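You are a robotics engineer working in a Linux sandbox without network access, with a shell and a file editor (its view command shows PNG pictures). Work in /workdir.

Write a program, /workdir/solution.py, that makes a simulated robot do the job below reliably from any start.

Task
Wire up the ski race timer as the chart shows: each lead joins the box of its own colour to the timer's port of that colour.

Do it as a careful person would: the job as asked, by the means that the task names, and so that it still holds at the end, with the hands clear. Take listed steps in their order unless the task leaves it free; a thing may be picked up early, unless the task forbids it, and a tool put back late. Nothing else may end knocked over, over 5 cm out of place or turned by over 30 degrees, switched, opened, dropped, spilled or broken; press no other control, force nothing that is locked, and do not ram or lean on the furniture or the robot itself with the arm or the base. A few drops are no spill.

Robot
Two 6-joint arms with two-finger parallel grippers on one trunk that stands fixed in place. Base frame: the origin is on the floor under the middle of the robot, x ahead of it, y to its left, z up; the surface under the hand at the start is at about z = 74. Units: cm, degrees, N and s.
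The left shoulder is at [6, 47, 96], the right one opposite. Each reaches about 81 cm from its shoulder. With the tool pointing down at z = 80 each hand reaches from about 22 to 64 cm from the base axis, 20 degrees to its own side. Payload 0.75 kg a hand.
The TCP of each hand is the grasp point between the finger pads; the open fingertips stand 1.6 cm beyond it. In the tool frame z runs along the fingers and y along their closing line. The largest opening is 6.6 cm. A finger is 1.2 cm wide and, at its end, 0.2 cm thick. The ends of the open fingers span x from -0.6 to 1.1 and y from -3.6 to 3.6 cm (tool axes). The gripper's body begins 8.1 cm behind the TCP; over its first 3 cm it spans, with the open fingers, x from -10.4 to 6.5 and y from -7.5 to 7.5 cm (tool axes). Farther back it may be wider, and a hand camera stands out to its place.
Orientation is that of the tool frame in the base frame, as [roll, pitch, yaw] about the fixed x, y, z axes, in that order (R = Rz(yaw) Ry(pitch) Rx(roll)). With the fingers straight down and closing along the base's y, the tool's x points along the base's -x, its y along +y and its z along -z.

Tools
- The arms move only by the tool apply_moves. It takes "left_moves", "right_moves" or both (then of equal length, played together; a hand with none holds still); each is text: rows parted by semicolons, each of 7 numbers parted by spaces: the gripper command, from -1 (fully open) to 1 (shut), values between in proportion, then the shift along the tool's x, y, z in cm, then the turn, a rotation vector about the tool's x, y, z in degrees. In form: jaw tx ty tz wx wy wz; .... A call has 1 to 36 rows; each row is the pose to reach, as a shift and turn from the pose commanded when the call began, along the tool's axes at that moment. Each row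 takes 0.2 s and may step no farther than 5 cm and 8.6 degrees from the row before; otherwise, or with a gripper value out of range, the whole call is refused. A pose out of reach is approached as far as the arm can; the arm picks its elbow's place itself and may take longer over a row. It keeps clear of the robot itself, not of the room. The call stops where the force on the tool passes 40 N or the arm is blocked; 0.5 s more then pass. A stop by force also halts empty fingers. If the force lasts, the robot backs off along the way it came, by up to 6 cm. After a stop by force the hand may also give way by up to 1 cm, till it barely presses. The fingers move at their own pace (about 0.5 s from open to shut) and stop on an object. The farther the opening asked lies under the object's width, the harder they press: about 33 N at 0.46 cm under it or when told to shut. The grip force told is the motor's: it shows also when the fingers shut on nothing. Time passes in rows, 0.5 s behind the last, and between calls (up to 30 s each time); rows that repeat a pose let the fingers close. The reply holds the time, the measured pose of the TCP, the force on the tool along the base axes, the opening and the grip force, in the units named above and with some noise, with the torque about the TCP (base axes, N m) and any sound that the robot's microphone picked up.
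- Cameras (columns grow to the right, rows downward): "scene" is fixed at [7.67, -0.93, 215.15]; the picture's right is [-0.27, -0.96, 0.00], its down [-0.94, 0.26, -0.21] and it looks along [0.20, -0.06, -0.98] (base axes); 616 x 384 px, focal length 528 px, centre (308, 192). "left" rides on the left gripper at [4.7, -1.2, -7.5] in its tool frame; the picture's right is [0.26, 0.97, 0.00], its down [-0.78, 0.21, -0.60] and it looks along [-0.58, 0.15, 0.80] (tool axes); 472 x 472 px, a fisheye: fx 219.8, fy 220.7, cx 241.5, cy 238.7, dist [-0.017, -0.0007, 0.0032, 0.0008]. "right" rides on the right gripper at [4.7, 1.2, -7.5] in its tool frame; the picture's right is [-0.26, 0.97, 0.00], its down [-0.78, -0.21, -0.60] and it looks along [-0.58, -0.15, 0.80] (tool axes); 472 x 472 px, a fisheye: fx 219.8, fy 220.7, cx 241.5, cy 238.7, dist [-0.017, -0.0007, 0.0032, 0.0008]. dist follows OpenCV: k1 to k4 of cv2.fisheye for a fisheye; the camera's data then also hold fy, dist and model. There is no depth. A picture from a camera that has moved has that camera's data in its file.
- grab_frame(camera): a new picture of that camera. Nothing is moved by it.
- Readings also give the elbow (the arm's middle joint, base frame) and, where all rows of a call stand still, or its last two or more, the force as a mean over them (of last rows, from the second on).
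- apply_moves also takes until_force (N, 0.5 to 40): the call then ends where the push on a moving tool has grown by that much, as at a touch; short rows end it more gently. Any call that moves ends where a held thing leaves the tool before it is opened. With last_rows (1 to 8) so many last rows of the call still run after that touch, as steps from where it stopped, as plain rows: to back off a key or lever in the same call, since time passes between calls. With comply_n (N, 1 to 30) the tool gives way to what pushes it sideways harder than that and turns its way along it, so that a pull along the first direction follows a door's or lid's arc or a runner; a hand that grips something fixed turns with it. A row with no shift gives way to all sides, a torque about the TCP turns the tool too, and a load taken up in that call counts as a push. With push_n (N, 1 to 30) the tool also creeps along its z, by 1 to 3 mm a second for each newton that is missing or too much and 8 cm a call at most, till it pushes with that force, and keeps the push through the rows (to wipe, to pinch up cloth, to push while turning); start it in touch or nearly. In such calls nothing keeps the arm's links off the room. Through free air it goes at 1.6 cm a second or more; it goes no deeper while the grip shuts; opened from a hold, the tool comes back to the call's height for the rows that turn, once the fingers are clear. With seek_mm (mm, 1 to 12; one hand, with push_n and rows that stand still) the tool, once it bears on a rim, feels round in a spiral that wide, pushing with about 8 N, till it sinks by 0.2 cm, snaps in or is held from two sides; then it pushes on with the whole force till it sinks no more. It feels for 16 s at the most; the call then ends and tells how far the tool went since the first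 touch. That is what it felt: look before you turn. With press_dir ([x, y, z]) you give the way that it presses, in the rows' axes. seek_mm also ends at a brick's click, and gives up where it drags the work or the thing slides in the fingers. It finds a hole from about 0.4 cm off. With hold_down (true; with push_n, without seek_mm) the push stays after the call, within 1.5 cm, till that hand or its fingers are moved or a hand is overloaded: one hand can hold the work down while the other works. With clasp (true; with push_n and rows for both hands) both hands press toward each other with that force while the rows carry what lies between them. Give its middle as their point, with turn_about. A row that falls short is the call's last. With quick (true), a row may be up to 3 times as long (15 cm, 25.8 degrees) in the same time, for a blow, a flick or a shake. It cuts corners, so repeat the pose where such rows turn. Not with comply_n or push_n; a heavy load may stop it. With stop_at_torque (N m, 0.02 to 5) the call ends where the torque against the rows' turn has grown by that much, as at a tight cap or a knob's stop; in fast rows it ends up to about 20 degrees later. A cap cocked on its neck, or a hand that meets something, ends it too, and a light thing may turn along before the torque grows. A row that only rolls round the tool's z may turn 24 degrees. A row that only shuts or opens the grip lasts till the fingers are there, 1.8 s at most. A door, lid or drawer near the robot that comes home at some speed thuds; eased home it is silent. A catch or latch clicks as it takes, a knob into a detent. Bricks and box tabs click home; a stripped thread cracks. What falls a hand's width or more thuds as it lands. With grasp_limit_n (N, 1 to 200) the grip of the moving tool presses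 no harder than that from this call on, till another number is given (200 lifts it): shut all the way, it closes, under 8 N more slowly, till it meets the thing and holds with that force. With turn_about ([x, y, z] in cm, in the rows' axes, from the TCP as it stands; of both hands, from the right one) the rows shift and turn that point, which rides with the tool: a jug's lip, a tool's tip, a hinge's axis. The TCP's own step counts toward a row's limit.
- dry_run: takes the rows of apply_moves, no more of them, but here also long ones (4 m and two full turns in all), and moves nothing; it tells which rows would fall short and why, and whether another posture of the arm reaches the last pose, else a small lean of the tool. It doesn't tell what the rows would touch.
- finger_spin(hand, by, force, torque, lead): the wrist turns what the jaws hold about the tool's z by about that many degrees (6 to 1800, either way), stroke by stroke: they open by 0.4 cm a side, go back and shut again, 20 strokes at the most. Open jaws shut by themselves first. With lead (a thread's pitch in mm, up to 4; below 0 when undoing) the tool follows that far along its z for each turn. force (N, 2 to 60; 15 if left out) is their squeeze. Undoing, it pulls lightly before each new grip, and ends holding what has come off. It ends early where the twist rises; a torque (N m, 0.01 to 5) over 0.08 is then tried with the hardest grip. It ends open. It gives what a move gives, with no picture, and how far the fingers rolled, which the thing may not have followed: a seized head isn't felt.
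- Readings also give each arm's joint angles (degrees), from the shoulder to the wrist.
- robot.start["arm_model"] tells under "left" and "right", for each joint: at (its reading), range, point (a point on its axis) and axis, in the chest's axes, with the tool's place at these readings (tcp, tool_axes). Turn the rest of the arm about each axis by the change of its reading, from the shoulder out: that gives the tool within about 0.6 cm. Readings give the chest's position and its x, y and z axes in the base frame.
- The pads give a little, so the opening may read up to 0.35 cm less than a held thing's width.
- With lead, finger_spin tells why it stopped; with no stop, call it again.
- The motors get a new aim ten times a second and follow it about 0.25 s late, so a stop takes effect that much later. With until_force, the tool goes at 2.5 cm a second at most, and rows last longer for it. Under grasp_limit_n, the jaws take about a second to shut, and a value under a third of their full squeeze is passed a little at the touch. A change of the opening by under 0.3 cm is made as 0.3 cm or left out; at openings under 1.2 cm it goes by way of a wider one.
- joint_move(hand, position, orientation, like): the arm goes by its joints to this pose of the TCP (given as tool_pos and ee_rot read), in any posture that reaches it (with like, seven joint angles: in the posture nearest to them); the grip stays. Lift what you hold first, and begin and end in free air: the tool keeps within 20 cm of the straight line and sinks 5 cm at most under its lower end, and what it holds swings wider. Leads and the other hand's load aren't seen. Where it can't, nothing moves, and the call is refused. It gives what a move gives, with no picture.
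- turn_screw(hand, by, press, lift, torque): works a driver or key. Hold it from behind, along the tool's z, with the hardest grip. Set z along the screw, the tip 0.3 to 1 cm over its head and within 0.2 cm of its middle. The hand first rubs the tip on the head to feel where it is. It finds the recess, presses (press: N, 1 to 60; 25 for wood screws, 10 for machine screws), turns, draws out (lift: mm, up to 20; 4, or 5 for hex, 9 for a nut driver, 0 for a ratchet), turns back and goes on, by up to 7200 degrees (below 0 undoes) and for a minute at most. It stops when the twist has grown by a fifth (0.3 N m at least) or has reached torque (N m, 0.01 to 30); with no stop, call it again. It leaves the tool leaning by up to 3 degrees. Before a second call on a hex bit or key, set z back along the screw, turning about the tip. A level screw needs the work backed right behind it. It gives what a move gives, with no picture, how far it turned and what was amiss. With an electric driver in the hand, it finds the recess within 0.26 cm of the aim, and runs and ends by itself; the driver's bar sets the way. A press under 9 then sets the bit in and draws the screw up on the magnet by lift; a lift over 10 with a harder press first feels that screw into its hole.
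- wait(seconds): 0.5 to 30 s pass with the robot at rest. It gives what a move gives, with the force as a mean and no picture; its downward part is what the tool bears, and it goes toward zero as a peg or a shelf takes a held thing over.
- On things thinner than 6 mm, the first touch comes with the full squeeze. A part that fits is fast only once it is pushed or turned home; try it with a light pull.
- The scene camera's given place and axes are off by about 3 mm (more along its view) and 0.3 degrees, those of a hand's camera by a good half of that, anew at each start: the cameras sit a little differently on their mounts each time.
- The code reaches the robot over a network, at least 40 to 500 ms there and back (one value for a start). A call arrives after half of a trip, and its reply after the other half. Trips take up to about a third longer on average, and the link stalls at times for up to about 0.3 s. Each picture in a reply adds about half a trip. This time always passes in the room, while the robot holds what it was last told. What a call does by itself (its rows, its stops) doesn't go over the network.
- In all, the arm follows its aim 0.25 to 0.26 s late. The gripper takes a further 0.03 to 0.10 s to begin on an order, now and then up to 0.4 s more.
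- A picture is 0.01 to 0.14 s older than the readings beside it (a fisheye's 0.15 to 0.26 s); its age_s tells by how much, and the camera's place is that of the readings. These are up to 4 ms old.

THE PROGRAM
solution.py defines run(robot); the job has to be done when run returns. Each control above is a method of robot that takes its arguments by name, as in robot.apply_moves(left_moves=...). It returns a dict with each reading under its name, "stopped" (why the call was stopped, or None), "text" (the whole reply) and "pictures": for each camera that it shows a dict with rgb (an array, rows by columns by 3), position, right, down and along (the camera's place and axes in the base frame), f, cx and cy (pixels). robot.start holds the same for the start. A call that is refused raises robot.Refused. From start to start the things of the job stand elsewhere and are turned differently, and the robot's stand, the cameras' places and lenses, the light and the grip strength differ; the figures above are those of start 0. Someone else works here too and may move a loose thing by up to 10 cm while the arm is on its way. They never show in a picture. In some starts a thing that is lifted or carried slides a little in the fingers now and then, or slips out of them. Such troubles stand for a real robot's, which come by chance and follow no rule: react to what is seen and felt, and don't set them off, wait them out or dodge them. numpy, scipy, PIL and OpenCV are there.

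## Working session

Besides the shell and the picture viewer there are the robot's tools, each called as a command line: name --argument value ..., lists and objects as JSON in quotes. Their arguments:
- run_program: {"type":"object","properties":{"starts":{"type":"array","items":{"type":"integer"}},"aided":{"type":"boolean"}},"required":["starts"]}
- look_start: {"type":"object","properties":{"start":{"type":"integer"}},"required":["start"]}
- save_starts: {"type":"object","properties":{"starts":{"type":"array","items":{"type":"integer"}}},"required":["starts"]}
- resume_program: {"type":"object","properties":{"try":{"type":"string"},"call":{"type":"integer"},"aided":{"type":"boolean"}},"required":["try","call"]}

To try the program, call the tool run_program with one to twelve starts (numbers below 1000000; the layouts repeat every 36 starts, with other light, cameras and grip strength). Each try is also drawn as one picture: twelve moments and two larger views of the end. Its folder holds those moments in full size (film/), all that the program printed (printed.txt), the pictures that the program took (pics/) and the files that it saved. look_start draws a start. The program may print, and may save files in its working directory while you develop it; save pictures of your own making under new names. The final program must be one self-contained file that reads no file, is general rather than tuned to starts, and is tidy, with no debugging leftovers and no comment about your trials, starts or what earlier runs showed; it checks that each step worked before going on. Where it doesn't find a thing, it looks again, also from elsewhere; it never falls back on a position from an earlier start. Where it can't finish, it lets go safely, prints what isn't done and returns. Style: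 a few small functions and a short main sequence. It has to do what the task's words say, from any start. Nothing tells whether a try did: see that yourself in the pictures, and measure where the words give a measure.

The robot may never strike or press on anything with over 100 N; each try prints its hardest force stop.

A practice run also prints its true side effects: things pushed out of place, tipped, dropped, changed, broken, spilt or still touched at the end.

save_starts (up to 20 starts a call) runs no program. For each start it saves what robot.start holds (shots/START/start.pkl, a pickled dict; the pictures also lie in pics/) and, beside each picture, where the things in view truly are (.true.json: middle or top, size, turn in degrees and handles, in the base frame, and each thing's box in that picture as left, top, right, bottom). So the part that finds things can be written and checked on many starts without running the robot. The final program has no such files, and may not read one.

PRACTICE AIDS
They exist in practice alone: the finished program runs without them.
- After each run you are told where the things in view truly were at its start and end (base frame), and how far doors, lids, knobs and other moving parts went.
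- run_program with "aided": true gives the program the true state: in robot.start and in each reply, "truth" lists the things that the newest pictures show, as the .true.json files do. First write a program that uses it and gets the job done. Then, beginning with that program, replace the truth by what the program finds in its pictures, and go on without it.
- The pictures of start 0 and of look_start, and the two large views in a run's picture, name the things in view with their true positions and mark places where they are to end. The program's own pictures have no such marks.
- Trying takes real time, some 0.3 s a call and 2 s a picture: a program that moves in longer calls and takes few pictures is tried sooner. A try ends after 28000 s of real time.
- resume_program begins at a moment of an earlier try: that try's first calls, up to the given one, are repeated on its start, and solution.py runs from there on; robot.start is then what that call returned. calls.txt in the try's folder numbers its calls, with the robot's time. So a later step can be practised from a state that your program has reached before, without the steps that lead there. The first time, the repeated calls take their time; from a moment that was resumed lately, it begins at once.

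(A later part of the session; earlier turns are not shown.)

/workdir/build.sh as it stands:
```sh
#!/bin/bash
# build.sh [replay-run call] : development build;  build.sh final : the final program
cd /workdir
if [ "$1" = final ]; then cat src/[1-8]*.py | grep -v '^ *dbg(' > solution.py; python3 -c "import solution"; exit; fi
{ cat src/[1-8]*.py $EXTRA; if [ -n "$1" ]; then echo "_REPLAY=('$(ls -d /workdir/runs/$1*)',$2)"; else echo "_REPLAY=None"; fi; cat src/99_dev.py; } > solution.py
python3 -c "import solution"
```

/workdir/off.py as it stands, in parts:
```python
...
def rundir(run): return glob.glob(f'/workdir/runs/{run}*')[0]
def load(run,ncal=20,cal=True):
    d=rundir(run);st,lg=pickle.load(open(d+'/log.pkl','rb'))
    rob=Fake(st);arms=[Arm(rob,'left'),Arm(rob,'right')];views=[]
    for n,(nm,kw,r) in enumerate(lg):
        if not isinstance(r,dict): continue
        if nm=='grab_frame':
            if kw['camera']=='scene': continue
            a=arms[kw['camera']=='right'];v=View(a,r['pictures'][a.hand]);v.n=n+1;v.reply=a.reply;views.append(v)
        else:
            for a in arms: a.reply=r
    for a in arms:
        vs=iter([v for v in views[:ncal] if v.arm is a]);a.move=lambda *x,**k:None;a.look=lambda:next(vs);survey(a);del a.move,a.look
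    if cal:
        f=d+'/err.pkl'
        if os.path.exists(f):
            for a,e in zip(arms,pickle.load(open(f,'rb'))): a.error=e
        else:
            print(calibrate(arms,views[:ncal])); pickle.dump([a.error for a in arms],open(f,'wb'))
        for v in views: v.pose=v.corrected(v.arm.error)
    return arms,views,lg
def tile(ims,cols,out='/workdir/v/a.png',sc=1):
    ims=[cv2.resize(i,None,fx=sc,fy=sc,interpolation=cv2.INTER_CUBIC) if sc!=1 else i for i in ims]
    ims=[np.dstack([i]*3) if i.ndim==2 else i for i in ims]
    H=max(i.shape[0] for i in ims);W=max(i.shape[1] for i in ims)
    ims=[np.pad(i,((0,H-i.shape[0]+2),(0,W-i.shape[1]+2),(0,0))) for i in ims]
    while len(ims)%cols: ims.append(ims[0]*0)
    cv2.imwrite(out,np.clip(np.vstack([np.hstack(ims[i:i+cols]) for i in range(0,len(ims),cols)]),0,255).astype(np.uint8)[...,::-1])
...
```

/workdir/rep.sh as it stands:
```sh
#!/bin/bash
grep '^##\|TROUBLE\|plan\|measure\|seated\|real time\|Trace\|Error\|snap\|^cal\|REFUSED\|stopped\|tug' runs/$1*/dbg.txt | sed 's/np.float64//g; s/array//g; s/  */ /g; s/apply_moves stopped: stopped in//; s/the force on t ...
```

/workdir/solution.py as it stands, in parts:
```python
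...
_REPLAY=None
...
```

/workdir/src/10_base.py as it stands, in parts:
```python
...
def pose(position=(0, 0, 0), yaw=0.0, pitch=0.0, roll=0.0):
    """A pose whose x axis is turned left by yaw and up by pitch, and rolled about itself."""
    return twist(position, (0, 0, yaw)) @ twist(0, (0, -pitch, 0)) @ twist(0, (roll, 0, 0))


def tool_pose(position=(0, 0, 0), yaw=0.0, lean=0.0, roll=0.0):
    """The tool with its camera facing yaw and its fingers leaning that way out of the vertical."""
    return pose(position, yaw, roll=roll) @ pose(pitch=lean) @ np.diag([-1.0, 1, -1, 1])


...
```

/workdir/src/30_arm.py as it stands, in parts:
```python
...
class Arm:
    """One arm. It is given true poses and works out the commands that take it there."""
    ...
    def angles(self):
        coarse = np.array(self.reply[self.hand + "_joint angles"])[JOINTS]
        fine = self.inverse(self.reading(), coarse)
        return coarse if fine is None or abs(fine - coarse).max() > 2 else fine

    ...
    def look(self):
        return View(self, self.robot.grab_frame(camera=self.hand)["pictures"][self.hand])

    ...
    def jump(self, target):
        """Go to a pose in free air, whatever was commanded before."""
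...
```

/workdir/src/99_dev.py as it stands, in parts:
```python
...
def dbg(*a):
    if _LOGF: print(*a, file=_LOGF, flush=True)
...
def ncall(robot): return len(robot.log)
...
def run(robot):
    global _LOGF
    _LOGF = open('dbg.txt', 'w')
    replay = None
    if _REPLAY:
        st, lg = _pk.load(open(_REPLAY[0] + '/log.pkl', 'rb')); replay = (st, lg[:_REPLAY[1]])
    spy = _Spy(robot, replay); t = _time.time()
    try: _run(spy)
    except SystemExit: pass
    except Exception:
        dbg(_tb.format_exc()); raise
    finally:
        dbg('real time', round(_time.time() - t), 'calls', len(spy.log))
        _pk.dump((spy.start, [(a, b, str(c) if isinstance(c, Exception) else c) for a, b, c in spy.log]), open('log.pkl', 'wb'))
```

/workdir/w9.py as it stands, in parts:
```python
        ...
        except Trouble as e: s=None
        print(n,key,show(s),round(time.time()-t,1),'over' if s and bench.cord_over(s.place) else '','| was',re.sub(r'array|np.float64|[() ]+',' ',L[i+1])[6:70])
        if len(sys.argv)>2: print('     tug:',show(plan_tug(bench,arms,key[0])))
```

View /workdir/runs/027_start4/film.png

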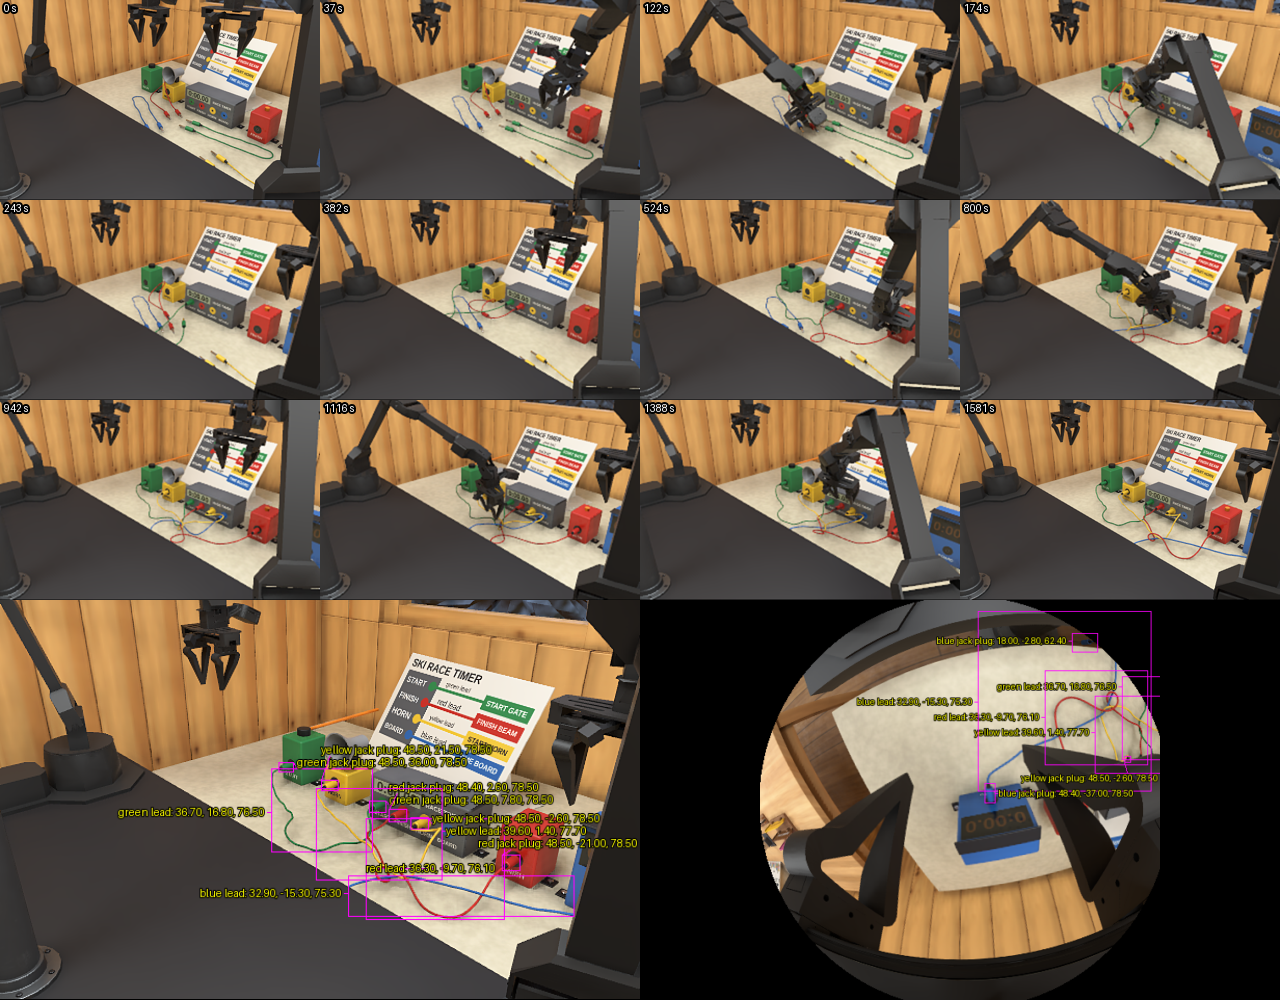

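```bash
cd /workdir; sed -n '/measure 142/,/seated 165/p' runs/027_start13/dbg.txt | sed 's/np.float64//g; s/  */ /g' | cut -c1-160; echo; sed -n '/measure 962/,$p' runs/027_start13/dbg.txt | sed 's/np.float64//g; s/  */ /g' | cut -c1-160 | head -60; grep '^cal' runs/027_start13/dbg.txt
```

```text
 measure 142 0.42 held [ 0.01 0. -0.04] [ 0.01 3.17 -0.28] socket [ 0. -0.06 -0.29] q [ 12.26 11.66 129.77 -35.72 32.64 47.45]
 near -3.5 [-3.44 0.17 1.17]
 near -2.2 [-2.16 -0.02 0.84]
 near -1.4 [-1.34 -0.02 0.42]
 near -0.9 [-0.88 -0.06 0.32]
 near -0.5 [-0.52 -0.02 0.18]
 trail 147 [-0.27 -2.29 -0.75 0.35 -0.16 -0.29] [ 0.11 -0.04 0.19 -0.07 0.35 0.25]
 touch -0.15 [-0.14 0.04 0.14] [-6.2, 0.1, 2.8]
 touch 0.2 [0.27 0.01 0.13] [-6.8, -0.5, 1.7]
 touch 0.5 [0.51 0.04 0.13] [-6.2, 0.4, 2.0]
 sweep 151 0.15 [ 0.96 -0. 0.4 ] [-2.8, -0.8, 2.0]
 push 152 8 [ 1.35 -0.22 -0.05] [-0.14 -0.23 -0.39] [-3.6, 0.3, -0.3] 1.33 None
 push 153 12 [ 1.43 -0.04 -0.24] [-0. 0.26 0.16] [-17.2, -0.4, 0.9] 1.33 None
 push 154 16 [2.15 0.12 0.14] [ 0.25 -0.47 -0.08] [-9.8, -0.6, -3.3] 1.34 None
 push 155 17 [ 2.24 0.17 -0.11] [0.02 0.35 0.54] [-30.6, 1.9, 6.2] 1.33 None
 push 156 21 [ 2.38 0.22 -0.17] [0.09 0.27 0.61] [-35.5, 2.1, 7.8] 1.33 None
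 call 157 apply_moves stopped: stopped in row 3 (left hand): the force on the tool passed its limit at 40 N (the readings are from after the stop); the commande
 push 157 25 [ 2.37 0.25 -0.19] [0.11 0.38 0.69] [-2.8, -0.9, 4.3] 1.33 None
 call 158 apply_moves stopped: stopped in row 3 (left hand): the force on the tool passed its limit at 40 N (the readings are from after the stop); the commande
 push 158 29 [ 2.42 0.23 -0.19] [0.14 0.08 0.61] [-5.2, 0.2, 5.2] 1.33 None
 call 159 apply_moves stopped: stopped in row 3 (left hand): the force on the tool passed its limit at 40 N (the readings are from after the stop); the commande
 push 159 33 [ 2.43 0.21 -0.24] [0.13 0.42 0.47] [-2.9, -0.7, 4.1] 1.33 None
 call 160 apply_moves stopped: stopped in row 3 (left hand): the force on the tool passed its limit at 40 N (the readings are from after the stop); the commande
 push 160 37 [ 2.45 0.21 -0.26] [0.21 0.4 0.43] [-4.7, -0.9, 3.7] 1.33 None
 seated 165 0.14 1.63 [-2.87 0.18 -0.04] [-0. 0.44 0.03]

 measure 962 0.42 held [ 0.14 0.02 -0.17] [-0. -2.29 -0.04] socket [ 0. -0.04 -0.35] q [ 12.72 11.81 129.47 -35.23 32.6 47.54]
 near -3.5 [-3.51 -0.06 1.3 ]
 near -2.2 [-2.24 -0.18 0.84]
 near -1.4 [-1.36 -0.04 0.38]
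 near -0.9 [-0.87 -0.02 0.33]
 near -0.5 [-0.47 0.02 0.04]
 trail 967 [-0.12 -2.07 -0.62 -0.59 -0.38 0.6 ] [ 0.28 0.03 0.3 -0.59 0.12 0.59]
 touch -0.15 [-0.11 0.02 0.19] [-4.5, 0.1, 3.1]
 touch 0.2 [ 0.21 -0.1 0.18] [-4.0, 1.6, 1.6]
 touch 0.5 [ 0.51 -0.08 0.23] [-6.1, 1.7, 2.2]
 sweep 971 0.15 [1. 0.16 0.47] [-2.8, -0.8, 1.3]
 push 972 8 [ 1.37 -0.44 0.08] [-0.17 -0.39 -0.36] [-10.1, -2.4, 1.0] 1.33 None
 push 973 12 [2.1 0.12 0.14] [-0.07 -0.72 0.42] [-4.2, -0.2, -1.8] 1.34 None
 push 974 13 [ 2.23 0.18 -0.2 ] [0.03 0.13 0.75] [-20.1, 1.4, 3.2] 1.33 None
 push 975 17 [ 2.34 0.21 -0.31] [0.11 0.41 0.39] [-25.7, 3.3, 0.3] 1.33 None
 push 976 21 [ 2.38 0.2 -0.36] [0.21 0.48 0.31] [-30.6, 2.8, 5.1] 1.33 None
 call 977 apply_moves stopped: stopped in row 3 (left hand): the force on the tool passed its limit at 40 N (the readings are from after the stop); the commande
 push 977 25 [ 2.39 0.25 -0.37] [0.12 0.57 0.66] [-1.3, -0.6, 1.7] 1.33 None
 call 978 apply_moves stopped: stopped in row 5 (left hand): the force on the tool passed its limit at 40 N (the readings are from after the stop); the commande
 push 978 29 [ 2.52 0.25 -0.41] [0.33 0.55 0.25] [-0.1, 0.3, 2.1] 1.33 None
 call 979 apply_moves stopped: stopped in row 7 (left hand): the force on the tool passed its limit at 40 N (the readings are from after the stop); the commande
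 push 979 33 [ 2.58 0.27 -0.46] [0.28 0.75 0.27] [0.1, -0.8, 2.7] 1.34 None
 call 980 apply_moves stopped: stopped in row 4 (left hand): the force on the tool passed its limit at 40 N (the readings are from after the stop); the commande
 push 980 37 [ 2.63 0.27 -0.47] [0.24 0.59 0.4 ] [-0.5, -1.2, 0.4] 1.33 None
 seated 985 0.4 1.83 [-2.67 0.08 -0.07] [ 0. -0.14 0.15]
 push 991 8 [2.31 0.31 0.02] [-0.06 -0.21 0.77] [-8.7, 1.9, 3.1] 1.33 None
 push 992 12 [ 2.75 0.4 -0.04] [ 0.24 -0.29 0.64] [-8.5, 1.5, 5.3] 1.33 None
 push 993 16 [3.22 0.39 0.03] [ 0.06 -0.23 0.62] [-18.8, 2.9, 6.0] 1.33 None
 push 994 20 [3.76 0.36 0.04] [ 0.19 -0.39 0.53] [-20.2, 1.2, 5.4] 1.33 None
 seated 999 0.35 3.38 [-1.12 0.06 -0.01] [ 0. 0.07 -0.05]
 push 1005 8 [ 3.6 0.37 -0.11] [0.17 0.13 0.65] [-16.1, 0.4, 8.4] 1.33 None
 push 1006 12 [ 3.78 0.41 -0.13] [0.03 0.25 0.75] [-21.6, 1.7, 7.7] 1.33 snap
 seated 1011 0.32 3.65 [-0.85 0.05 -0.02] [-0. 0.12 0.12]
 seated 1015 0.41 2.95 [-1.55 -0. -0.01] [ 0. 0. -0.39]
 seated 1019 0.41 2.94 [-1.56 0.01 0.01] [ 0. 0.16 -0.11]
 seated 1023 0.41 3.0 [-1.5 -0. 0.08] [-0. -0.32 -0.24]
 seated 1027 0.42 2.9 [-1.6 0.04 0.02] [ 0. 0.21 -0.14]
 seated 1031 0.37 3.12 [-1.38 -0.02 0.04] [-0. -0.37 -0.04]
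 seated 1035 0.35 2.9 [-1.6 -0.01 0.01] [ 0. 0.03 -0.3 ]
 seated 1039 0.44 3.04 [-1.46 -0.08 0.06] [ 0. -0.51 0.12]
 seated 1043 0.34 3.25 [-1.25 0.03 -0.05] [-0. 0.44 0.15]
real time 3391 calls 1044
cal 0.6341025286721017 [ 1.71  0.16 -0.14 -4.99 -1.7  -1.25 -0.12 -0.08  0.15 -0.12  0.12  0.1 ] [-0.11  0.15 -0.67  0.47 -0.26 -1.24  0.17  0.19  0.1   0.23  0.1   0.03] height 74.21363069497846 {('green', 'port'): [54.38, 17.96, 78.58], ('green', 'box'): [53.22, 45.72, 79.27], ('red', 'port'): [54.37, 12.74, 78.61], ('red', 'box'): [54.42, -10.88, 78.68], ('yellow', 'port'): [54.36, 7.53, 78.61], ('yellow', 'box'): [54.31, 31.66, 78.53], ('blue', 'port'): [54.33, 2.31, 78.67], ('blue', 'box'): [54.45, -26.89, 78.75]}
```

```bash
cd /workdir; sed -n "/blue', 'box') 456/,\$p" runs/027_start4/dbg.txt | grep 'width\|tug' | tr '\n' ' '; echo; sed -n '455,476p;705,726p' runs/027_start4/calls.txt; for d in runs/027_*; do grep -B4 'did not get' $d/dbg.txt | grep -v '^--' | sed 's/np.float64//g; s/  */ /g;s/apply_moves stopped: stopped in//; s/the force on the tool passed its limit at/FORCE/; s/(the readings are from after the stop)//; s/; the commanded.*//' | cut -c1-130 | grep -v 'down\|relaxed\|descend' | sed "s/^/${d:14} /"; done
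```

```text
  tug 459 [24.7  4. ] [0.56 0.21]    width 0.19 465   tug 478 [27.7  2.8] [ 0.44 -0.05]    width 0.17 484   tug 497 [27.5  7.2] [-0.  -2.4]    width 0.0 503   tug 517 [23.7  6. ] [-0.52 -0.5 ]    width 0.0 523   tug 547 [29.5  6.2] [-0.43  0.13]    width 0.0 553   tug 566 [33.5  3. ] [-0.12 -0.26]    width 0.0 572   tug 585 [31.7  7.4] [-0.6 -2. ]    width 0.0 591   tug 604 [24.5  7.2] [-0.07 -0.39]    width 0.04 610   tug 623 [24.5  6.2] [-1.09 -0.42]    width 0.13 629   tug 642 [33.5  6. ] [-0.88 -0.76]    width 0.0 648   tug 661 [38.3  5.6] [ 0.56 -0.05]    width 0.21 667   tug 708 [38.9 -3.2] [-0.03  0.45]    width 0.0 714    width 1.35 734 
455 852.2 s grab_frame
456 854.8 s apply_moves
457 870.1 s apply_moves
458 872.1 s apply_moves
459 872.1 s grab_frame
460 873.2 s apply_moves
461 874.2 s apply_moves
462 875.2 s apply_moves
463 876.6 s apply_moves
464 877.5 s apply_moves
465 878.9 s apply_moves
466 881.9 s apply_moves
467 882.8 s apply_moves
468 884.2 s apply_moves
469 886.2 s apply_moves
470 893.8 s apply_moves
471 896.4 s apply_moves
472 896.4 s grab_frame
473 899.0 s apply_moves
474 901.6 s apply_moves
475 901.7 s grab_frame
476 904.3 s apply_moves
705 1416.9 s grab_frame
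706 1419.5 s apply_moves
707 1432.2 s apply_moves
708 1432.2 s grab_frame
709 1433.4 s apply_moves
710 1434.3 s apply_moves
711 1435.3 s apply_moves
712 1436.7 s apply_moves
713 1437.6 s apply_moves
714 1439.0 s apply_moves
715 1442.0 s apply_moves
716 1443.0 s apply_moves
717 1444.3 s apply_moves
718 1446.4 s apply_moves
719 1453.0 s apply_moves
720 1455.5 s apply_moves
721 1455.6 s grab_frame
722 1458.2 s apply_moves
723 1460.8 s apply_moves
724 1460.8 s grab_frame
725 1463.5 s apply_moves
726 1470.9 s apply_moves
13  width 1.35 539
13  backing out
13  call 542  row 3 (left hand): FORCE 40 N 
13  TROUBLE the left arm did not get to its goal 548
15  width 1.48 391
15  backing out
15  call 394  row 10 (right hand): the arm was blocked
15  TROUBLE the right arm did not get to its goal 400
16  width 1.48 424
16  backing out
16  call 428  row 7 (left hand): FORCE 60 N 
16  TROUBLE the left arm did not get to its goal 435
16  width 1.38 450
16  backing out
16  call 454  row 12 (left hand): FORCE 54 N 
16  TROUBLE the left arm did not get to its goal 461
4  width 1.46 215
4  backing out
4  call 218  row 14 (left hand): the arm was blocked
4  TROUBLE the left arm did not get to its goal 224
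6  width 1.33 423
6  backing out
6  call 426  row 30 (left hand): FORCE 40 N 
6  TROUBLE the left arm did not get to its goal 432
6  width 1.36 446
6  backing out
6  call 449  row 14 (left hand): FORCE 40 N 
6  TROUBLE the left arm did not get to its goal 455
6  width 1.33 511
6  backing out
6  call 514  row 24 (left hand): FORCE 40 N 
6  TROUBLE the left arm did not get to its goal 520
8  width 0.15 259
8  call 260  row 9 (left hand): FORCE 40 N 
8  TROUBLE the left arm did not get to its goal 263
8  plan right yellow [44.9 -1.4] (30, 12, 0) (array([30.3, 2. ]), 15) 
8  close look 453 1.11 0.49 [44.9 -1.4 74.38] [44.91 -1.34 74.41] 30 33 pitch 0.8
8  call 455  row 2 (right hand): FORCE 47 N 
8  TROUBLE the right arm did not get to its goal 457
8  plan right yellow [44.9 -1.4] (30, 12, 0) (array([30.3, 2. ]), 15) 
8  close look 465 1.12 0.46 [44.9 -1.4 74.38] [44.84 -1.32 74.4 ] 30 33 pitch 0.7
8  call 467  row 2 (right hand): FORCE 50 N 
8  TROUBLE the right arm did not get to its goal 469
9  width 1.36 686
9  backing out
9  call 689  row 16 (right hand): FORCE 40 N 
9  TROUBLE the right arm did not get to its goal 695
```

```bash
cd /workdir; for d in runs/027_*; do awk -v d=${d:14} '/plan/{p=$0} /close look/{c=$0} /relaxed/{r=$0} /width/{w=$0} /backing/{b=1;next} b{print d, (($0 ~ /stopped/)?"STOP":"ok  "), p, "|", c, "|", w; b=0}' $d/dbg.txt; done | sed 's/np.float64//g; s/  */ /g; s/(array[^|]*//; s/close look [0-9]* [0-9.]* [0-9.]* \[[^]]*\]//; s/plan//; s/None//' | sort -k2,2 -k3,3 | cut -c1-150
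```

```text
13 STOP  left red [43.3 19.4] (30, 0, 0) |  [43.48 19.17 74.93] -70 -75 pitch 0.2 | width 1.35 539
16 STOP  left blue [26.5 10. ] (30, 0, 0) |  [26.74 9.8 74.86] 160 156 pitch -1.1 | width 1.38 450
16 STOP  left blue [27.9 11.2] (30, 0, 0) |  [28.04 11.26 74.86] 170 164 pitch 0.4 | width 1.48 424
4 STOP  left red [38.7 12.2] (30, 0, 0) |  [38.68 11.66 74.83] -90 -92 pitch -0.4 | width 1.46 215
6 STOP  left blue [24.7 21.2] (30, -12, 0) |  [24.79 21.52 75.08] -110 -106 pitch -0.8 | width 1.36 446
6 STOP  left blue [25.3 22.4] (30, 0, 0)  |  [25.22 22.53 75.09] -110 -107 pitch -0.1 | width 1.33 423
6 STOP  left blue [26.7 17.4] (30, 0, 0) |  [27.05 17.99 75.08] -150 -144 pitch -0.4 | width 1.33 511
15 STOP  right yellow [ 42.9 -13. ] (30, 0, 0) |  [ 42.83 -12.92 74.63] 90 86 pitch -1.6 | width 1.48 391
9 STOP  right blue [ 41.5 -10. ] (30, 0, 0)  |  [ 41.96 -10.56 74.86] -40 -35 pitch -2.7 | width 1.36 686
10 ok  left blue [21.9 13.2] (10, -24, 0) |  [21.52 13. 74.58] -90 -90 pitch 1.6 | width 1.35 447
10 ok  left blue [28.5 4.2] (30, 0, 0)  |  [28.27 3.85 74.57] -100 -99 pitch 0.1 | width 1.32 469
10 ok  left blue [30.9 -0.8] (30, 0, 0) |  [30.51 -1.48 74.69] -110 -108 pitch 4.2 | width 1.35 508
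10 ok  left green [32.5 3.6] (30, 0, 0)  |  [32.54 3.62 74.58] 50 47 pitch -2.3 | width 1.35 166
10 ok  left red [38.7 -2. ] (30, 0, 0)  |  [38.46 -2.18 74.59] -80 -76 pitch 0.4 | width 1.32 205
10 ok  left red [39.9 3.4] (10, 0, 0) |  [39.77 3.28 74.58] -50 -47 pitch 0.4 | width 1.35 245
11 ok  left red [44.5 6.8] (10, 12, 0) |  [44.61 6.75 74.67] -100 -98 pitch 1.0 | width 1.32 176
11 ok  left red [50.7 2.6] (30, 24, 0) |  [50.77 2.53 74.69] -40 -41 pitch 1.1 | width 1.35 301
13 ok  left blue [32.1 27.8] (30, 0, 0)  |  [32.36 27.45 74.91] -70 -67 pitch 0.6 | width 1.35 707
13 ok  left blue [37.5 27.2] (10, 0, 0) |  [37.64 27.18 74.86] -40 -38 pitch 0.3 | width 1.35 747
13 ok  left green [33.7 20. ] (30, 0, 0)  |  [33.68 19.92 74.89] 80 76 pitch 0.6 | width 1.35 395
13 ok  left green [38.3 34.2] (30, 0, 0)  |  [38.32 34.14 74.88] 80 80 pitch 0.5 | width 1.33 958
13 ok  left green [40.3 37.8] (30, 0, 0)  |  [40.41 37.39 74.89] 50 50 pitch -2.0 | width 1.34 200
13 ok  left green [40.5 40. ] (30, 0, 0)  |  [40.61 39.88 74.88] 90 85 pitch 0.3 | width 1.35 264
13 ok  left green [42.3 30.4] (30, 0, 0)  |  [42.26 30.21 74.89] 60 55 pitch 0.2 | width 1.33 329
13 ok  left green [48.5 42.8] (30, -12, 0) |  [48.53 42.68 74.87] 40 41 pitch 0.3 | width 1.33 307
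13 ok  left green [48.7 42.8] (30, -12, 0) |  [48.6 42.54 74.88] 40 41 pitch 0.4 | width 1.34 372
13 ok  left green [50.1 6.6] (30, -12, 0) |  [50.24 6.53 74.9 ] 40 34 pitch 0.8 | width 1.33 117
13 ok  left red [40.3 18.8] (30, 0, 0)  |  [40.3 18.79 74.93] -70 -69 pitch 0.7 | width 1.35 500
13 ok  left red [42.9 18.6] (10, 0, 0) |  [43.06 18.64 74.93] -74 -81 pitch 0.2 | width 1.36 566
13 ok  left yellow [35.3 5.4] (30, 0, 0)  |  [35.37 5.25 74.94] -20 -19 pitch 0.9 | width 1.35 667
14 ok  left blue [29.5 27.8] (-10, 0, 0) |  [29.7 27.74 74.6 ] -75 -71 pitch 0.8 | width 1.35 427
14 ok  left blue [31.9 22. ] (30, 0, 0) |  [31.7 21.76 74.61] -140 -137 pitch 1.4 | width 1.33 487
14 ok  left blue [37.1 9.2] (30, 0, 0) |  [37.28 9.33 74.64] 10 10 pitch 4.2 | width 1.33 512
15 ok  left green [34.7 13.4] (30, 0, 0)  |  [34.46 13.32 74.71] 110 109 pitch 1.2 | width 1.33 166
15 ok  left red [38.7 -6.4] (30, 0, 0) |  [39.01 -6.45 74.72] -70 -69 pitch -2.0 | width 1.35 292
15 ok  left red [46.9 0.2] (30, 12, 0) |  [46.78 0.18 74.75] -70 -72 pitch 0.9 | width 1.31 270
16 ok  left blue [25.9 15.8] (30, 0, 0)  |  [25.99 15.7 74.84] -120 -120 pitch 0.8 | width 1.36 381
16 ok  left blue [26.1 9.4] (10, 0, 0) |  [26.12 9.45 74.84] 160 160 pitch 0.3 | width 1.36 476
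17 ok  left blue [23.5 12.6] (30, -24, 0) |  [23.79 12.47 74.81] -100 -95 pitch 0.6 | width 1.29 486
17 ok  left red [36.7 7.8] (30, 0, 0)  |  [36.68 7.66 74.84] -90 -88 pitch 0.0 | width 1.34 282
3 ok  left green [38.7 10.8] (30, 0, 0)  |  [38.73 10.9 74.37] 60 58 pitch -2.2 | width 1.34 162
3 ok  left yellow [32.5 12.2] (30, 0, 0)  |  [32.42 12.26 74.43] 110 110 pitch 0.5 | width 1.34 567
4 ok  left blue [31.5 7. ] (30, 0, 0)  |  [31.45 6.79 74.87] -120 -121 pitch 0.8 | width 1.35 423
4 ok  left red [38.9 9.6] (30, 0, 0) |  [38.99 9.37 74.94] -80 -84 pitch 2.2 | width 1.35 238
4 ok  left yellow [ 32.9 -11. ] (30, 0, 0)  |  [ 32.8 -11.01 74.93] -20 -18 pitch 1.4 | width 1.35 383
6 ok  left blue [22.5 21.4] (30, 0, 0)  |  [22.16 21.67 75.1 ] -140 -143 pitch -0.4 | width 1.36 469
6 ok  left blue [25.9 16.6] (30, 0, 0) |  [25.81 16.83 75.07] -150 -147 pitch -0.1 | width 1.33 534
6 ok  left green [36.7 1.6] (30, 0, 0)  |  [36.76 1.72 75.08] 0 -1 pitch -2.5 | width 1.33 138
6 ok  left yellow [30.3 12. ] (30, 0, 0)  |  [30.36 12.07 75.1 ] 110 103 pitch 0.0 | width 1.33 383
8 ok  left blue [31.1 8. ] (30, 0, 0)  |  [31.37 7.86 74.37] -80 -77 pitch 1.0 | width 1.33 543
8 ok  left blue [39.5 7.6] (30, 0, 0) |  [39.54 7.7 74.38] -70 -64 pitch 1.1 | width 1.44 583
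8 ok  left red [40.3 14. ] (10, 12, 0) |  [40.26 13.88 74.38] -60 -63 pitch 0.6 | width 1.37 198
8 ok  left yellow [35.5 -6. ] (30, 0, 0)  |  [35.51 -5.95 74.41] -20 -16 pitch 0.2 | width 1.33 502
9 ok  left blue [25.7 15.6] (10, -12, 0) |  [25.82 15.6 74.82] -80 -77 pitch 0.7 | width 1.33 581
9 ok  left blue [37.5 16.8] (30, 0, 0) |  [37.89 16.91 74.77] 20 25 pitch -1.3 | width 1.33 663
9 ok  left red [38.9 33.8] (30, 12, 0) |  [38.95 33.61 74.86] -20 -28 pitch 0.6 | width 1.33 315
10 ok  right blue [32.7 -7.6] (30, 0, 0)  |  [33.08 -7.89 74.62] -60 -59 pitch 2.2 | width 1.35 530
10 ok  right green [ 44.5 -14.6] (30, 0, 0) |  [ 44.4 -14.52 74.58] 10 10 pitch 1.1 | width 1.35 122
10 ok  right green [39.1 -8.4] (30, 0, 0) |  [39.04 -8.25 74.53] -10 -10 pitch -0.1 | width 1.32 144
10 ok  right red [32.9 3.4] (30, 0, 0)  |  [32.93 3.67 74.54] 0 5 pitch 0.2 | width 1.32 267
10 ok  right yellow [28.9 -2.8] (10, 0, 0) |  [28.98 -2.75 74.55] 80 79 pitch -0.4 | width 1.35 306
10 ok  right yellow [35.5 -1.8] (30, 0, 0) |  [35.6 -1.59 74.57] 120 116 pitch -0.1 | width 1.35 386
10 ok  right yellow [38.3 -1.8] (30, 0, 0)  |  [38.42 -1.55 74.56] 80 82 pitch 0.2 | width 1.35 328
11 ok  right blue [39.1 5.6] (30, 0, 0)  |  [39.32 5.69 74.67] 10 13 pitch 1.3 | width 1.35 546
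11 ok  right red [36.1 -2. ] (30, 0, 0)  |  [36.38 -2.19 74.67] -20 -16 pitch -0.4 | width 1.32 323
11 ok  right red [40.3 -7.8] (30, 0, 0)  |  [40.43 -7.73 74.7 ] 100 96 pitch 1.1 | width 1.35 619
11 ok  right yellow [ 33.7 -23.2] (30, 0, 0)  |  [ 33.63 -22.98 74.7 ] 100 100 pitch 1.2 | width 1.32 363
11 ok  right yellow [ 41.1 -20.8] (30, 0, 0) |  [ 41.09 -20.63 74.7 ] 90 93 pitch 1.0 | width 1.35 403
14 ok  right yellow [25.7 4. ] (30, 0, 0)  |  [25.71 3.97 74.63] 110 104 pitch 1.5 | width 1.35 344
15 ok  right blue [29.1 -8. ] (30, 0, 0)  |  [29.36 -8.14 74.74] -90 -81 pitch 1.4 | width 1.35 474
15 ok  right blue [35.5 -8. ] (30, 0, 0)  |  [35.62 -8.14 74.73] -60 -55 pitch 1.1 | width 1.35 513
15 ok  right green [37.3 7.6] (30, 0, 0) |  [37.16 7.93 74.72] 90 86 pitch -1.0 | width 1.33 144
15 ok  right yellow [ 38.5 -12.8] (30, 0, 0)  |  [ 38.32 -12.48 74.73] 90 94 pitch 1.2 | width 1.35 352
15 ok  right yellow [ 46.5 -13.4] (10, 0, 0) |  [ 46.44 -13.15 74.72] 50 57 pitch 0.8 | width 1.33 414
16 ok  right blue [ 35.9 -12.6] (30, 0, 0)  |  [ 36.05 -12.41 74.79] 80 72 pitch -3.1 | width 1.34 521
16 ok  right green [45.5 -8.6] (30, -24, 0) |  [45.57 -8.39 74.85] 50 52 pitch 1.1 | width 1.32 95
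16 ok  right yellow [ 25.7 -17.4] (30, 0, 0)  |  [ 25.69 -17.37 74.85] 110 102 pitch 0.5 | width 1.34 278
16 ok  right yellow [ 33.3 -18. ] (30, 0, 0) |  [ 33.48 -17.91 74.85] -10 -6 pitch 0.3 | width 1.34 320
17 ok  right blue [28.1 -5. ] (30, 0, 0)  |  [28.12 -4.85 74.86] 180 176 pitch -1.8 | width 1.54 626
17 ok  right yellow [33.9 -9.2] (30, 0, 0) |  [33.79 -9.06 74.85] 120 121 pitch 0.6 | width 1.34 425
3 ok  right blue [ 38.1 -11. ] (30, 0, 0)  |  [ 38.09 -11.37 74.36] -80 -80 pitch -3.1 | width 1.34 668
3 ok  right blue [40.1 -2.4] (-10, 0, 0) |  [39.98 -3.75 74.4 ] -100 -100 pitch -0.3 | width 1.34 646
3 ok  right yellow [ 24.5 -17.4] (-10, 12, 0) |  [ 24.52 -17.07 74.43] 80 80 pitch -0.0 | width 1.34 359
3 ok  right yellow [ 29.1 -17. ] (30, 0, 0) |  [ 29.12 -16.7 74.46] 80 81 pitch 1.1 | width 1.34 501
3 ok  right yellow [ 34.9 -20.4] (10, 0, 0) |  [ 34.89 -20.21 74.43] 60 58 pitch 0.5 | width 1.34 381
3 ok  right yellow [32.5 9.8] (30, 0, 0) |  [32.2 9.85 74.46] 120 120 pitch 1.3 | width 1.34 545
3 ok  right yellow [32.7 9.8] (30, 0, 0) |  [32.53 9.68 74.46] 120 120 pitch 1.7 | width 1.34 523
4 ok  right blue [42.7 -3.4] (30, 0, 0)  |  [42.67 -3.33 74.86] 40 42 pitch -3.3 | width 1.35 734
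4 ok  right yellow [ 34.5 -16.8] (10, 0, 0) |  [ 34.49 -16.74 74.9 ] 40 42 pitch 0.4 | width 1.35 360
6 ok  right yellow [28.7 2.2] (30, 0, 0) |  [28.5 2.03 75.12] 140 139 pitch 0.4 | width 1.36 361
6 ok  right yellow [32.3 3.8] (30, 0, 0)  |  [32.13 3.84 75.15] 90 86 pitch 1.7 | width 1.33 319
8 ok  right yellow [34.5 -2.2] (10, 0, 0) |  [34.43 -2.32 74.4 ] 70 68 pitch 1.1 | width 1.33 397
9 ok  right blue [ 41.5 -12. ] (30, 0, 0)  |  [ 41.42 -11.76 74.86] -40 -36 pitch 0.2 | width 1.35 709
9 ok  right green [45.3 0.2] (30, 0, 0) |  [45.15 0.23 74.88] 40 44 pitch 1.5 | width 1.35 117
9 ok  right yellow [36.1 -4.8] (10, 0, 0) |  [36.04 -4.77 74.88] 50 49 pitch 0.5 | width 1.33 438
```

```bash
cd /workdir; python3 - <<'E'
s=open('src/99_dev.py').read()
a=s.index("        _pk.dump((spy.start")
s=s[:a]+'''        _save(spy.start, spy.log)
def _pack(r):
    if not isinstance(r, dict): return str(r)
    return {**r, 'pictures': {k: {**p, 'rgb': cv2.imencode('.png', p['rgb'])[1]} for k, p in r.get('pictures', {}).items()}}
def _unpack(r):
    if not isinstance(r, dict): return r
    return {**r, 'pictures': {k: {**p, 'rgb': cv2.imdecode(p['rgb'], 1)} for k, p in r['pictures'].items()}}
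def _save(start, log):
    items = [('start', {}, start)] + log
    for k in range(0, len(items), 250):
        _pk.dump([(a, b, _pack(c)) for a, b, c in items[k:k + 250]], open(f'log{k // 250}.pkl', 'wb'))
def _load(d):
    items, k = [], 0
    while _os.path.exists(f'{d}/log{k}.pkl'):
        items += [(a, b, _unpack(c)) for a, b, c in _pk.load(open(f'{d}/log{k}.pkl', 'rb'))]; k += 1
    return items[0][2], items[1:]
'''
s=s.replace("st, lg = _pk.load(open(_REPLAY[0] + '/log.pkl', 'rb'));","st, lg = _load(_REPLAY[0]);")
open('src/99_dev.py','w').write(s)
o=open('off.py').read()
o=o.replace("d=rundir(run);st,lg=pickle.load(open(d+'/log.pkl','rb'))","d=rundir(run);st,lg=rawlog(run)")
o=o.replace("def load(run","_d=open('/workdir/src/99_dev.py').read();import pickle as _pk,os as _os;exec(_d[_d.index('def _pack'):])\ndef rawlog(run):\n    d=rundir(run);return pickle.load(open(d+'/log.pkl','rb')) if os.path.exists(d+'/log.pkl') else _load(d)\ndef load(run")
open('off.py','w').write(o)
E
rm -f runs/00*/log.pkl runs/01*/log.pkl
grep -B12 -A3 'call 218' runs/027_start4/dbg.txt | cut -c1-250; grep '^cal' runs/027_start4/dbg.txt | cut -c1-200
cat > exp.py <<'E'

def run(robot):
    import pickle, re
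    st = pickle.load(open(f'/workdir/shots/{START}/start.pkl', 'rb'))
    robot.start = {**st, **robot.start}
    arms = [Arm(robot, "left"), Arm(robot, "right")]
    line = [l for l in open(f'/workdir/runs/{RUN}/dbg.txt') if l.startswith('cal')][0]
    for arm, t in zip(arms, re.findall(r'\[([^\]]*)\]', line)[:2]):
        arm.error = np.array(t.split(), float)
    arm = arms[HAND]; other = arms[1 - HAND]; arm.opening = 0
    p = arm.pose()
    dbg('pose', p[:3, 3], arm.angles())
    arm.look()
    other.jump(tool_pose((p[0, 3] - 3, p[1, 3] - 22 * arm.side, 88), 80 * arm.side, 45))
    other.look()
    def rows(shift):
        d = p[:3, :3].T @ shift
        r = robot.apply_moves(**{arm.hand + "_moves": ";".join(["1 %.3f %.3f %.3f 0 0 0" % tuple(d)] * 2)})
        arm.reply = r
        dbg(ncall(robot), arm.pose()[:3, 3] - p[:3, 3], r[arm.hand + "_contact_force"], r[arm.hand + "_width"], r.get('heard'), [(t['name'][:3], t.get('middle')) for t in r.get('truth', []) if 'jack' in t['name'] and t['name'].startswith(COL)])
        return r
    back = p[:3, 0] * (1, 1, 0); back /= norm(back)
    for k in range(2): rows(np.array([0, 0, .4]))
    for k in range(8):
        r = rows(back * 0.6)
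        if k % 2 or r['stopped']: arm.look(); other.look()
        if r['stopped']: break
START, RUN, HAND, COL = 4, '027_start4', 0, 'red'
E
EXTRA=exp.py ./build.sh
```

```text
   push 194 20 [2.72 0.07 0.15] [-0.59 -0.8  -0.44] [-8.7, -9.9, -1.8] 1.35 snap
  seated 199 0.43 2.81 [-1.69  0.11  0.03] [ 0.    0.15 -0.23]
## ('red', 'box') 207 [(0.45, 38.7, 12.2, -90), (0.3, 48.1, 4.6, 80), (0.3, 37.5, 10.2, -100), (0.29, 48.1, 0.6, -80)] ['right']
  plan left red [38.7 12.2] (30, 0, 0) (array([ 32.3, -12. ]), -90) 
  close look 209 1.16 0.43 [38.7  12.2  74.91] [38.68 11.66 74.83] -90 -92 pitch -0.4
   descend 3.5 [ 0.19 -0.18  0.06]
   descend 2.4 [ 0.15 -0.1   0.04]
   descend 1.7 [ 0.01 -0.05  0.03]
   down [ 0.02 -0.17 -0.01] [-6.2, 5.3, 6.9]
   relaxed [ 0.02 -0.18 -0.01] [-0.5, 0.4, 1.1]
   width 1.46 215
   backing out
  call 218 apply_moves stopped: stopped in row 14 (left hand): the arm was blocked; the commanded pose is now the measured one
  TROUBLE the left arm did not get to its goal 224
## ('red', 'box') 230 [(0.97, 38.9, 9.6, -80), (0.36, 48.7, 2.2, 10), (0.29, 38.3, 13.4, 100), (0.25, 36.7, 15.0, -10)] ['right']
  plan left red [38.9  9.6] (30, 0, 0) (array([ 34.3, -12. ]), -75) 
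cal 0.5792176408397524 [-0.05  0.03 -0.28  0.31 -0.13  0.37  0.29  0.04 -0.16 -0.14  0.19  0.1 ] [ 0.32 -0.05 -0.09 -1.67  0.64 -2.25 -0.02  0.22  0.07  0.01  0.07  0.02] height 74.18854808481257 {('g
```

resume_program --try "027_start4" --call 215 --aided true

```text
start 4: the program ran to its end; ended at 413 s after 21 calls; force stops 0; side effects: timer red lead a is still touched; timer green lead is still touched; timer red lead is still touched; picture: runs/028_start4/film.png
truly, at the start (base frame, cm): green lead middle [42.6, -16.7, 74.3]; green jack plug middle [37.2, -0.6, 74.7], turned 10.0 degrees; green jack plug middle [42.0, 0.3, 74.7], turned 10.0 degrees; red lead middle [47.9, 23.9, 76.7]; red jack plug middle [38.8, 11.1, 74.7], turned 155.0 degrees; red jack plug middle [43.2, 9.1, 74.7], turned 156.0 degrees; yellow lead middle [27.0, -34.6, 74.3]; yellow jack plug middle [27.1, -17.6, 74.7], turned 171.0 degrees; yellow jack plug middle [31.8, -18.3, 74.7], turned 171.0 degrees; blue lead middle [36.2, 22.6, 74.3]; blue jack plug middle [26.4, 8.7, 74.7], turned -27.0 degrees; blue jack plug middle [30.7, 6.5, 74.7], turned -27.0 degrees
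truly, at the end (base frame, cm): green lead middle [36.2, 22.7, 76.0]; green jack plug middle [48.5, 7.8, 78.5], turned 88.0 degrees; green jack plug middle [48.5, 36.0, 78.5], turned 90.0 degrees; red lead middle [41.7, 18.8, 77.0]; red jack plug middle [39.7, 11.9, 76.7], turned -27.0 degrees; red jack plug middle [48.4, 2.6, 78.5], turned -92.0 degrees; yellow lead middle [27.0, -34.6, 74.3]; yellow jack plug middle [27.1, -17.6, 74.7], turned 172.0 degrees; yellow jack plug middle [31.8, -18.3, 74.8], turned 172.0 degrees; blue lead middle [36.0, 22.7, 74.3]; blue jack plug middle [26.4, 8.7, 74.8], turned -27.0 degrees; blue jack plug middle [30.7, 6.5, 74.8], turned 153.0 degrees; wiring chart middle [76.0, 11.5, 87.3], turned -102.0 degrees
```

```bash
cd /workdir; cat runs/028_start4/dbg.txt | cut -c1-220; cat > pics.py <<'E'
from off import *
st,lg=rawlog(sys.argv[1]); want=[int(x) for x in sys.argv[2:]]
ims=[]
for n,(nm,kw,r) in enumerate(lg):
    if nm=='grab_frame' and (not want or n+1 in want):
        im=r['pictures'][kw['camera']]['rgb'][::-1,::-1].copy(); cv2.putText(im,f"{n+1} {kw['camera']}",(3,20),0,.6,(255,255,255),2); ims.append(im)
tile(ims,4)
E
python3 pics.py 028
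```

```text
pose [38.53 12.28 76.  ] [ 36.93  36.13 105.39  51.58  31.81 -99.11]
4 [ 0.01  0.05 -0.02] [2.1, -3.4, 0.5] 1.46 None [('red', None), ('red', None)]
5 [-0.1   0.22 -0.02] [2.4, -1.3, -3.7] 1.44 None [('red', None), ('red', None)]
6 [ 0.02  0.63 -0.02] [6.1, -5.9, -3.7] 1.44 None [('red', None), ('red', None)]
7 [0.15 1.05 0.13] [6.0, -6.3, -3.6] 1.44 None [('red', None), ('red', None)]
10 [0.39 1.55 0.31] [6.8, -8.0, -4.1] 1.46 None [('red', None), ('red', None)]
11 [0.45 2.19 0.67] [4.9, -4.7, 0.8] 0.44 None [('red', None), ('red', None)]
14 [0.48 2.58 0.61] [9.5, -9.1, 0.2] 0.44 None [('red', None), ('red', None)]
15 [0.65 2.99 0.96] [10.8, -11.6, -2.2] 0.46 None [('red', None), ('red', None)]
18 [0.79 3.32 1.31] [13.8, -15.3, -2.7] 0.46 None [('red', None), ('red', None)]
19 [0.92 3.62 1.57] [14.3, -18.0, -1.7] 0.46 None [('red', None), ('red', None)]
real time 69 calls 21
```

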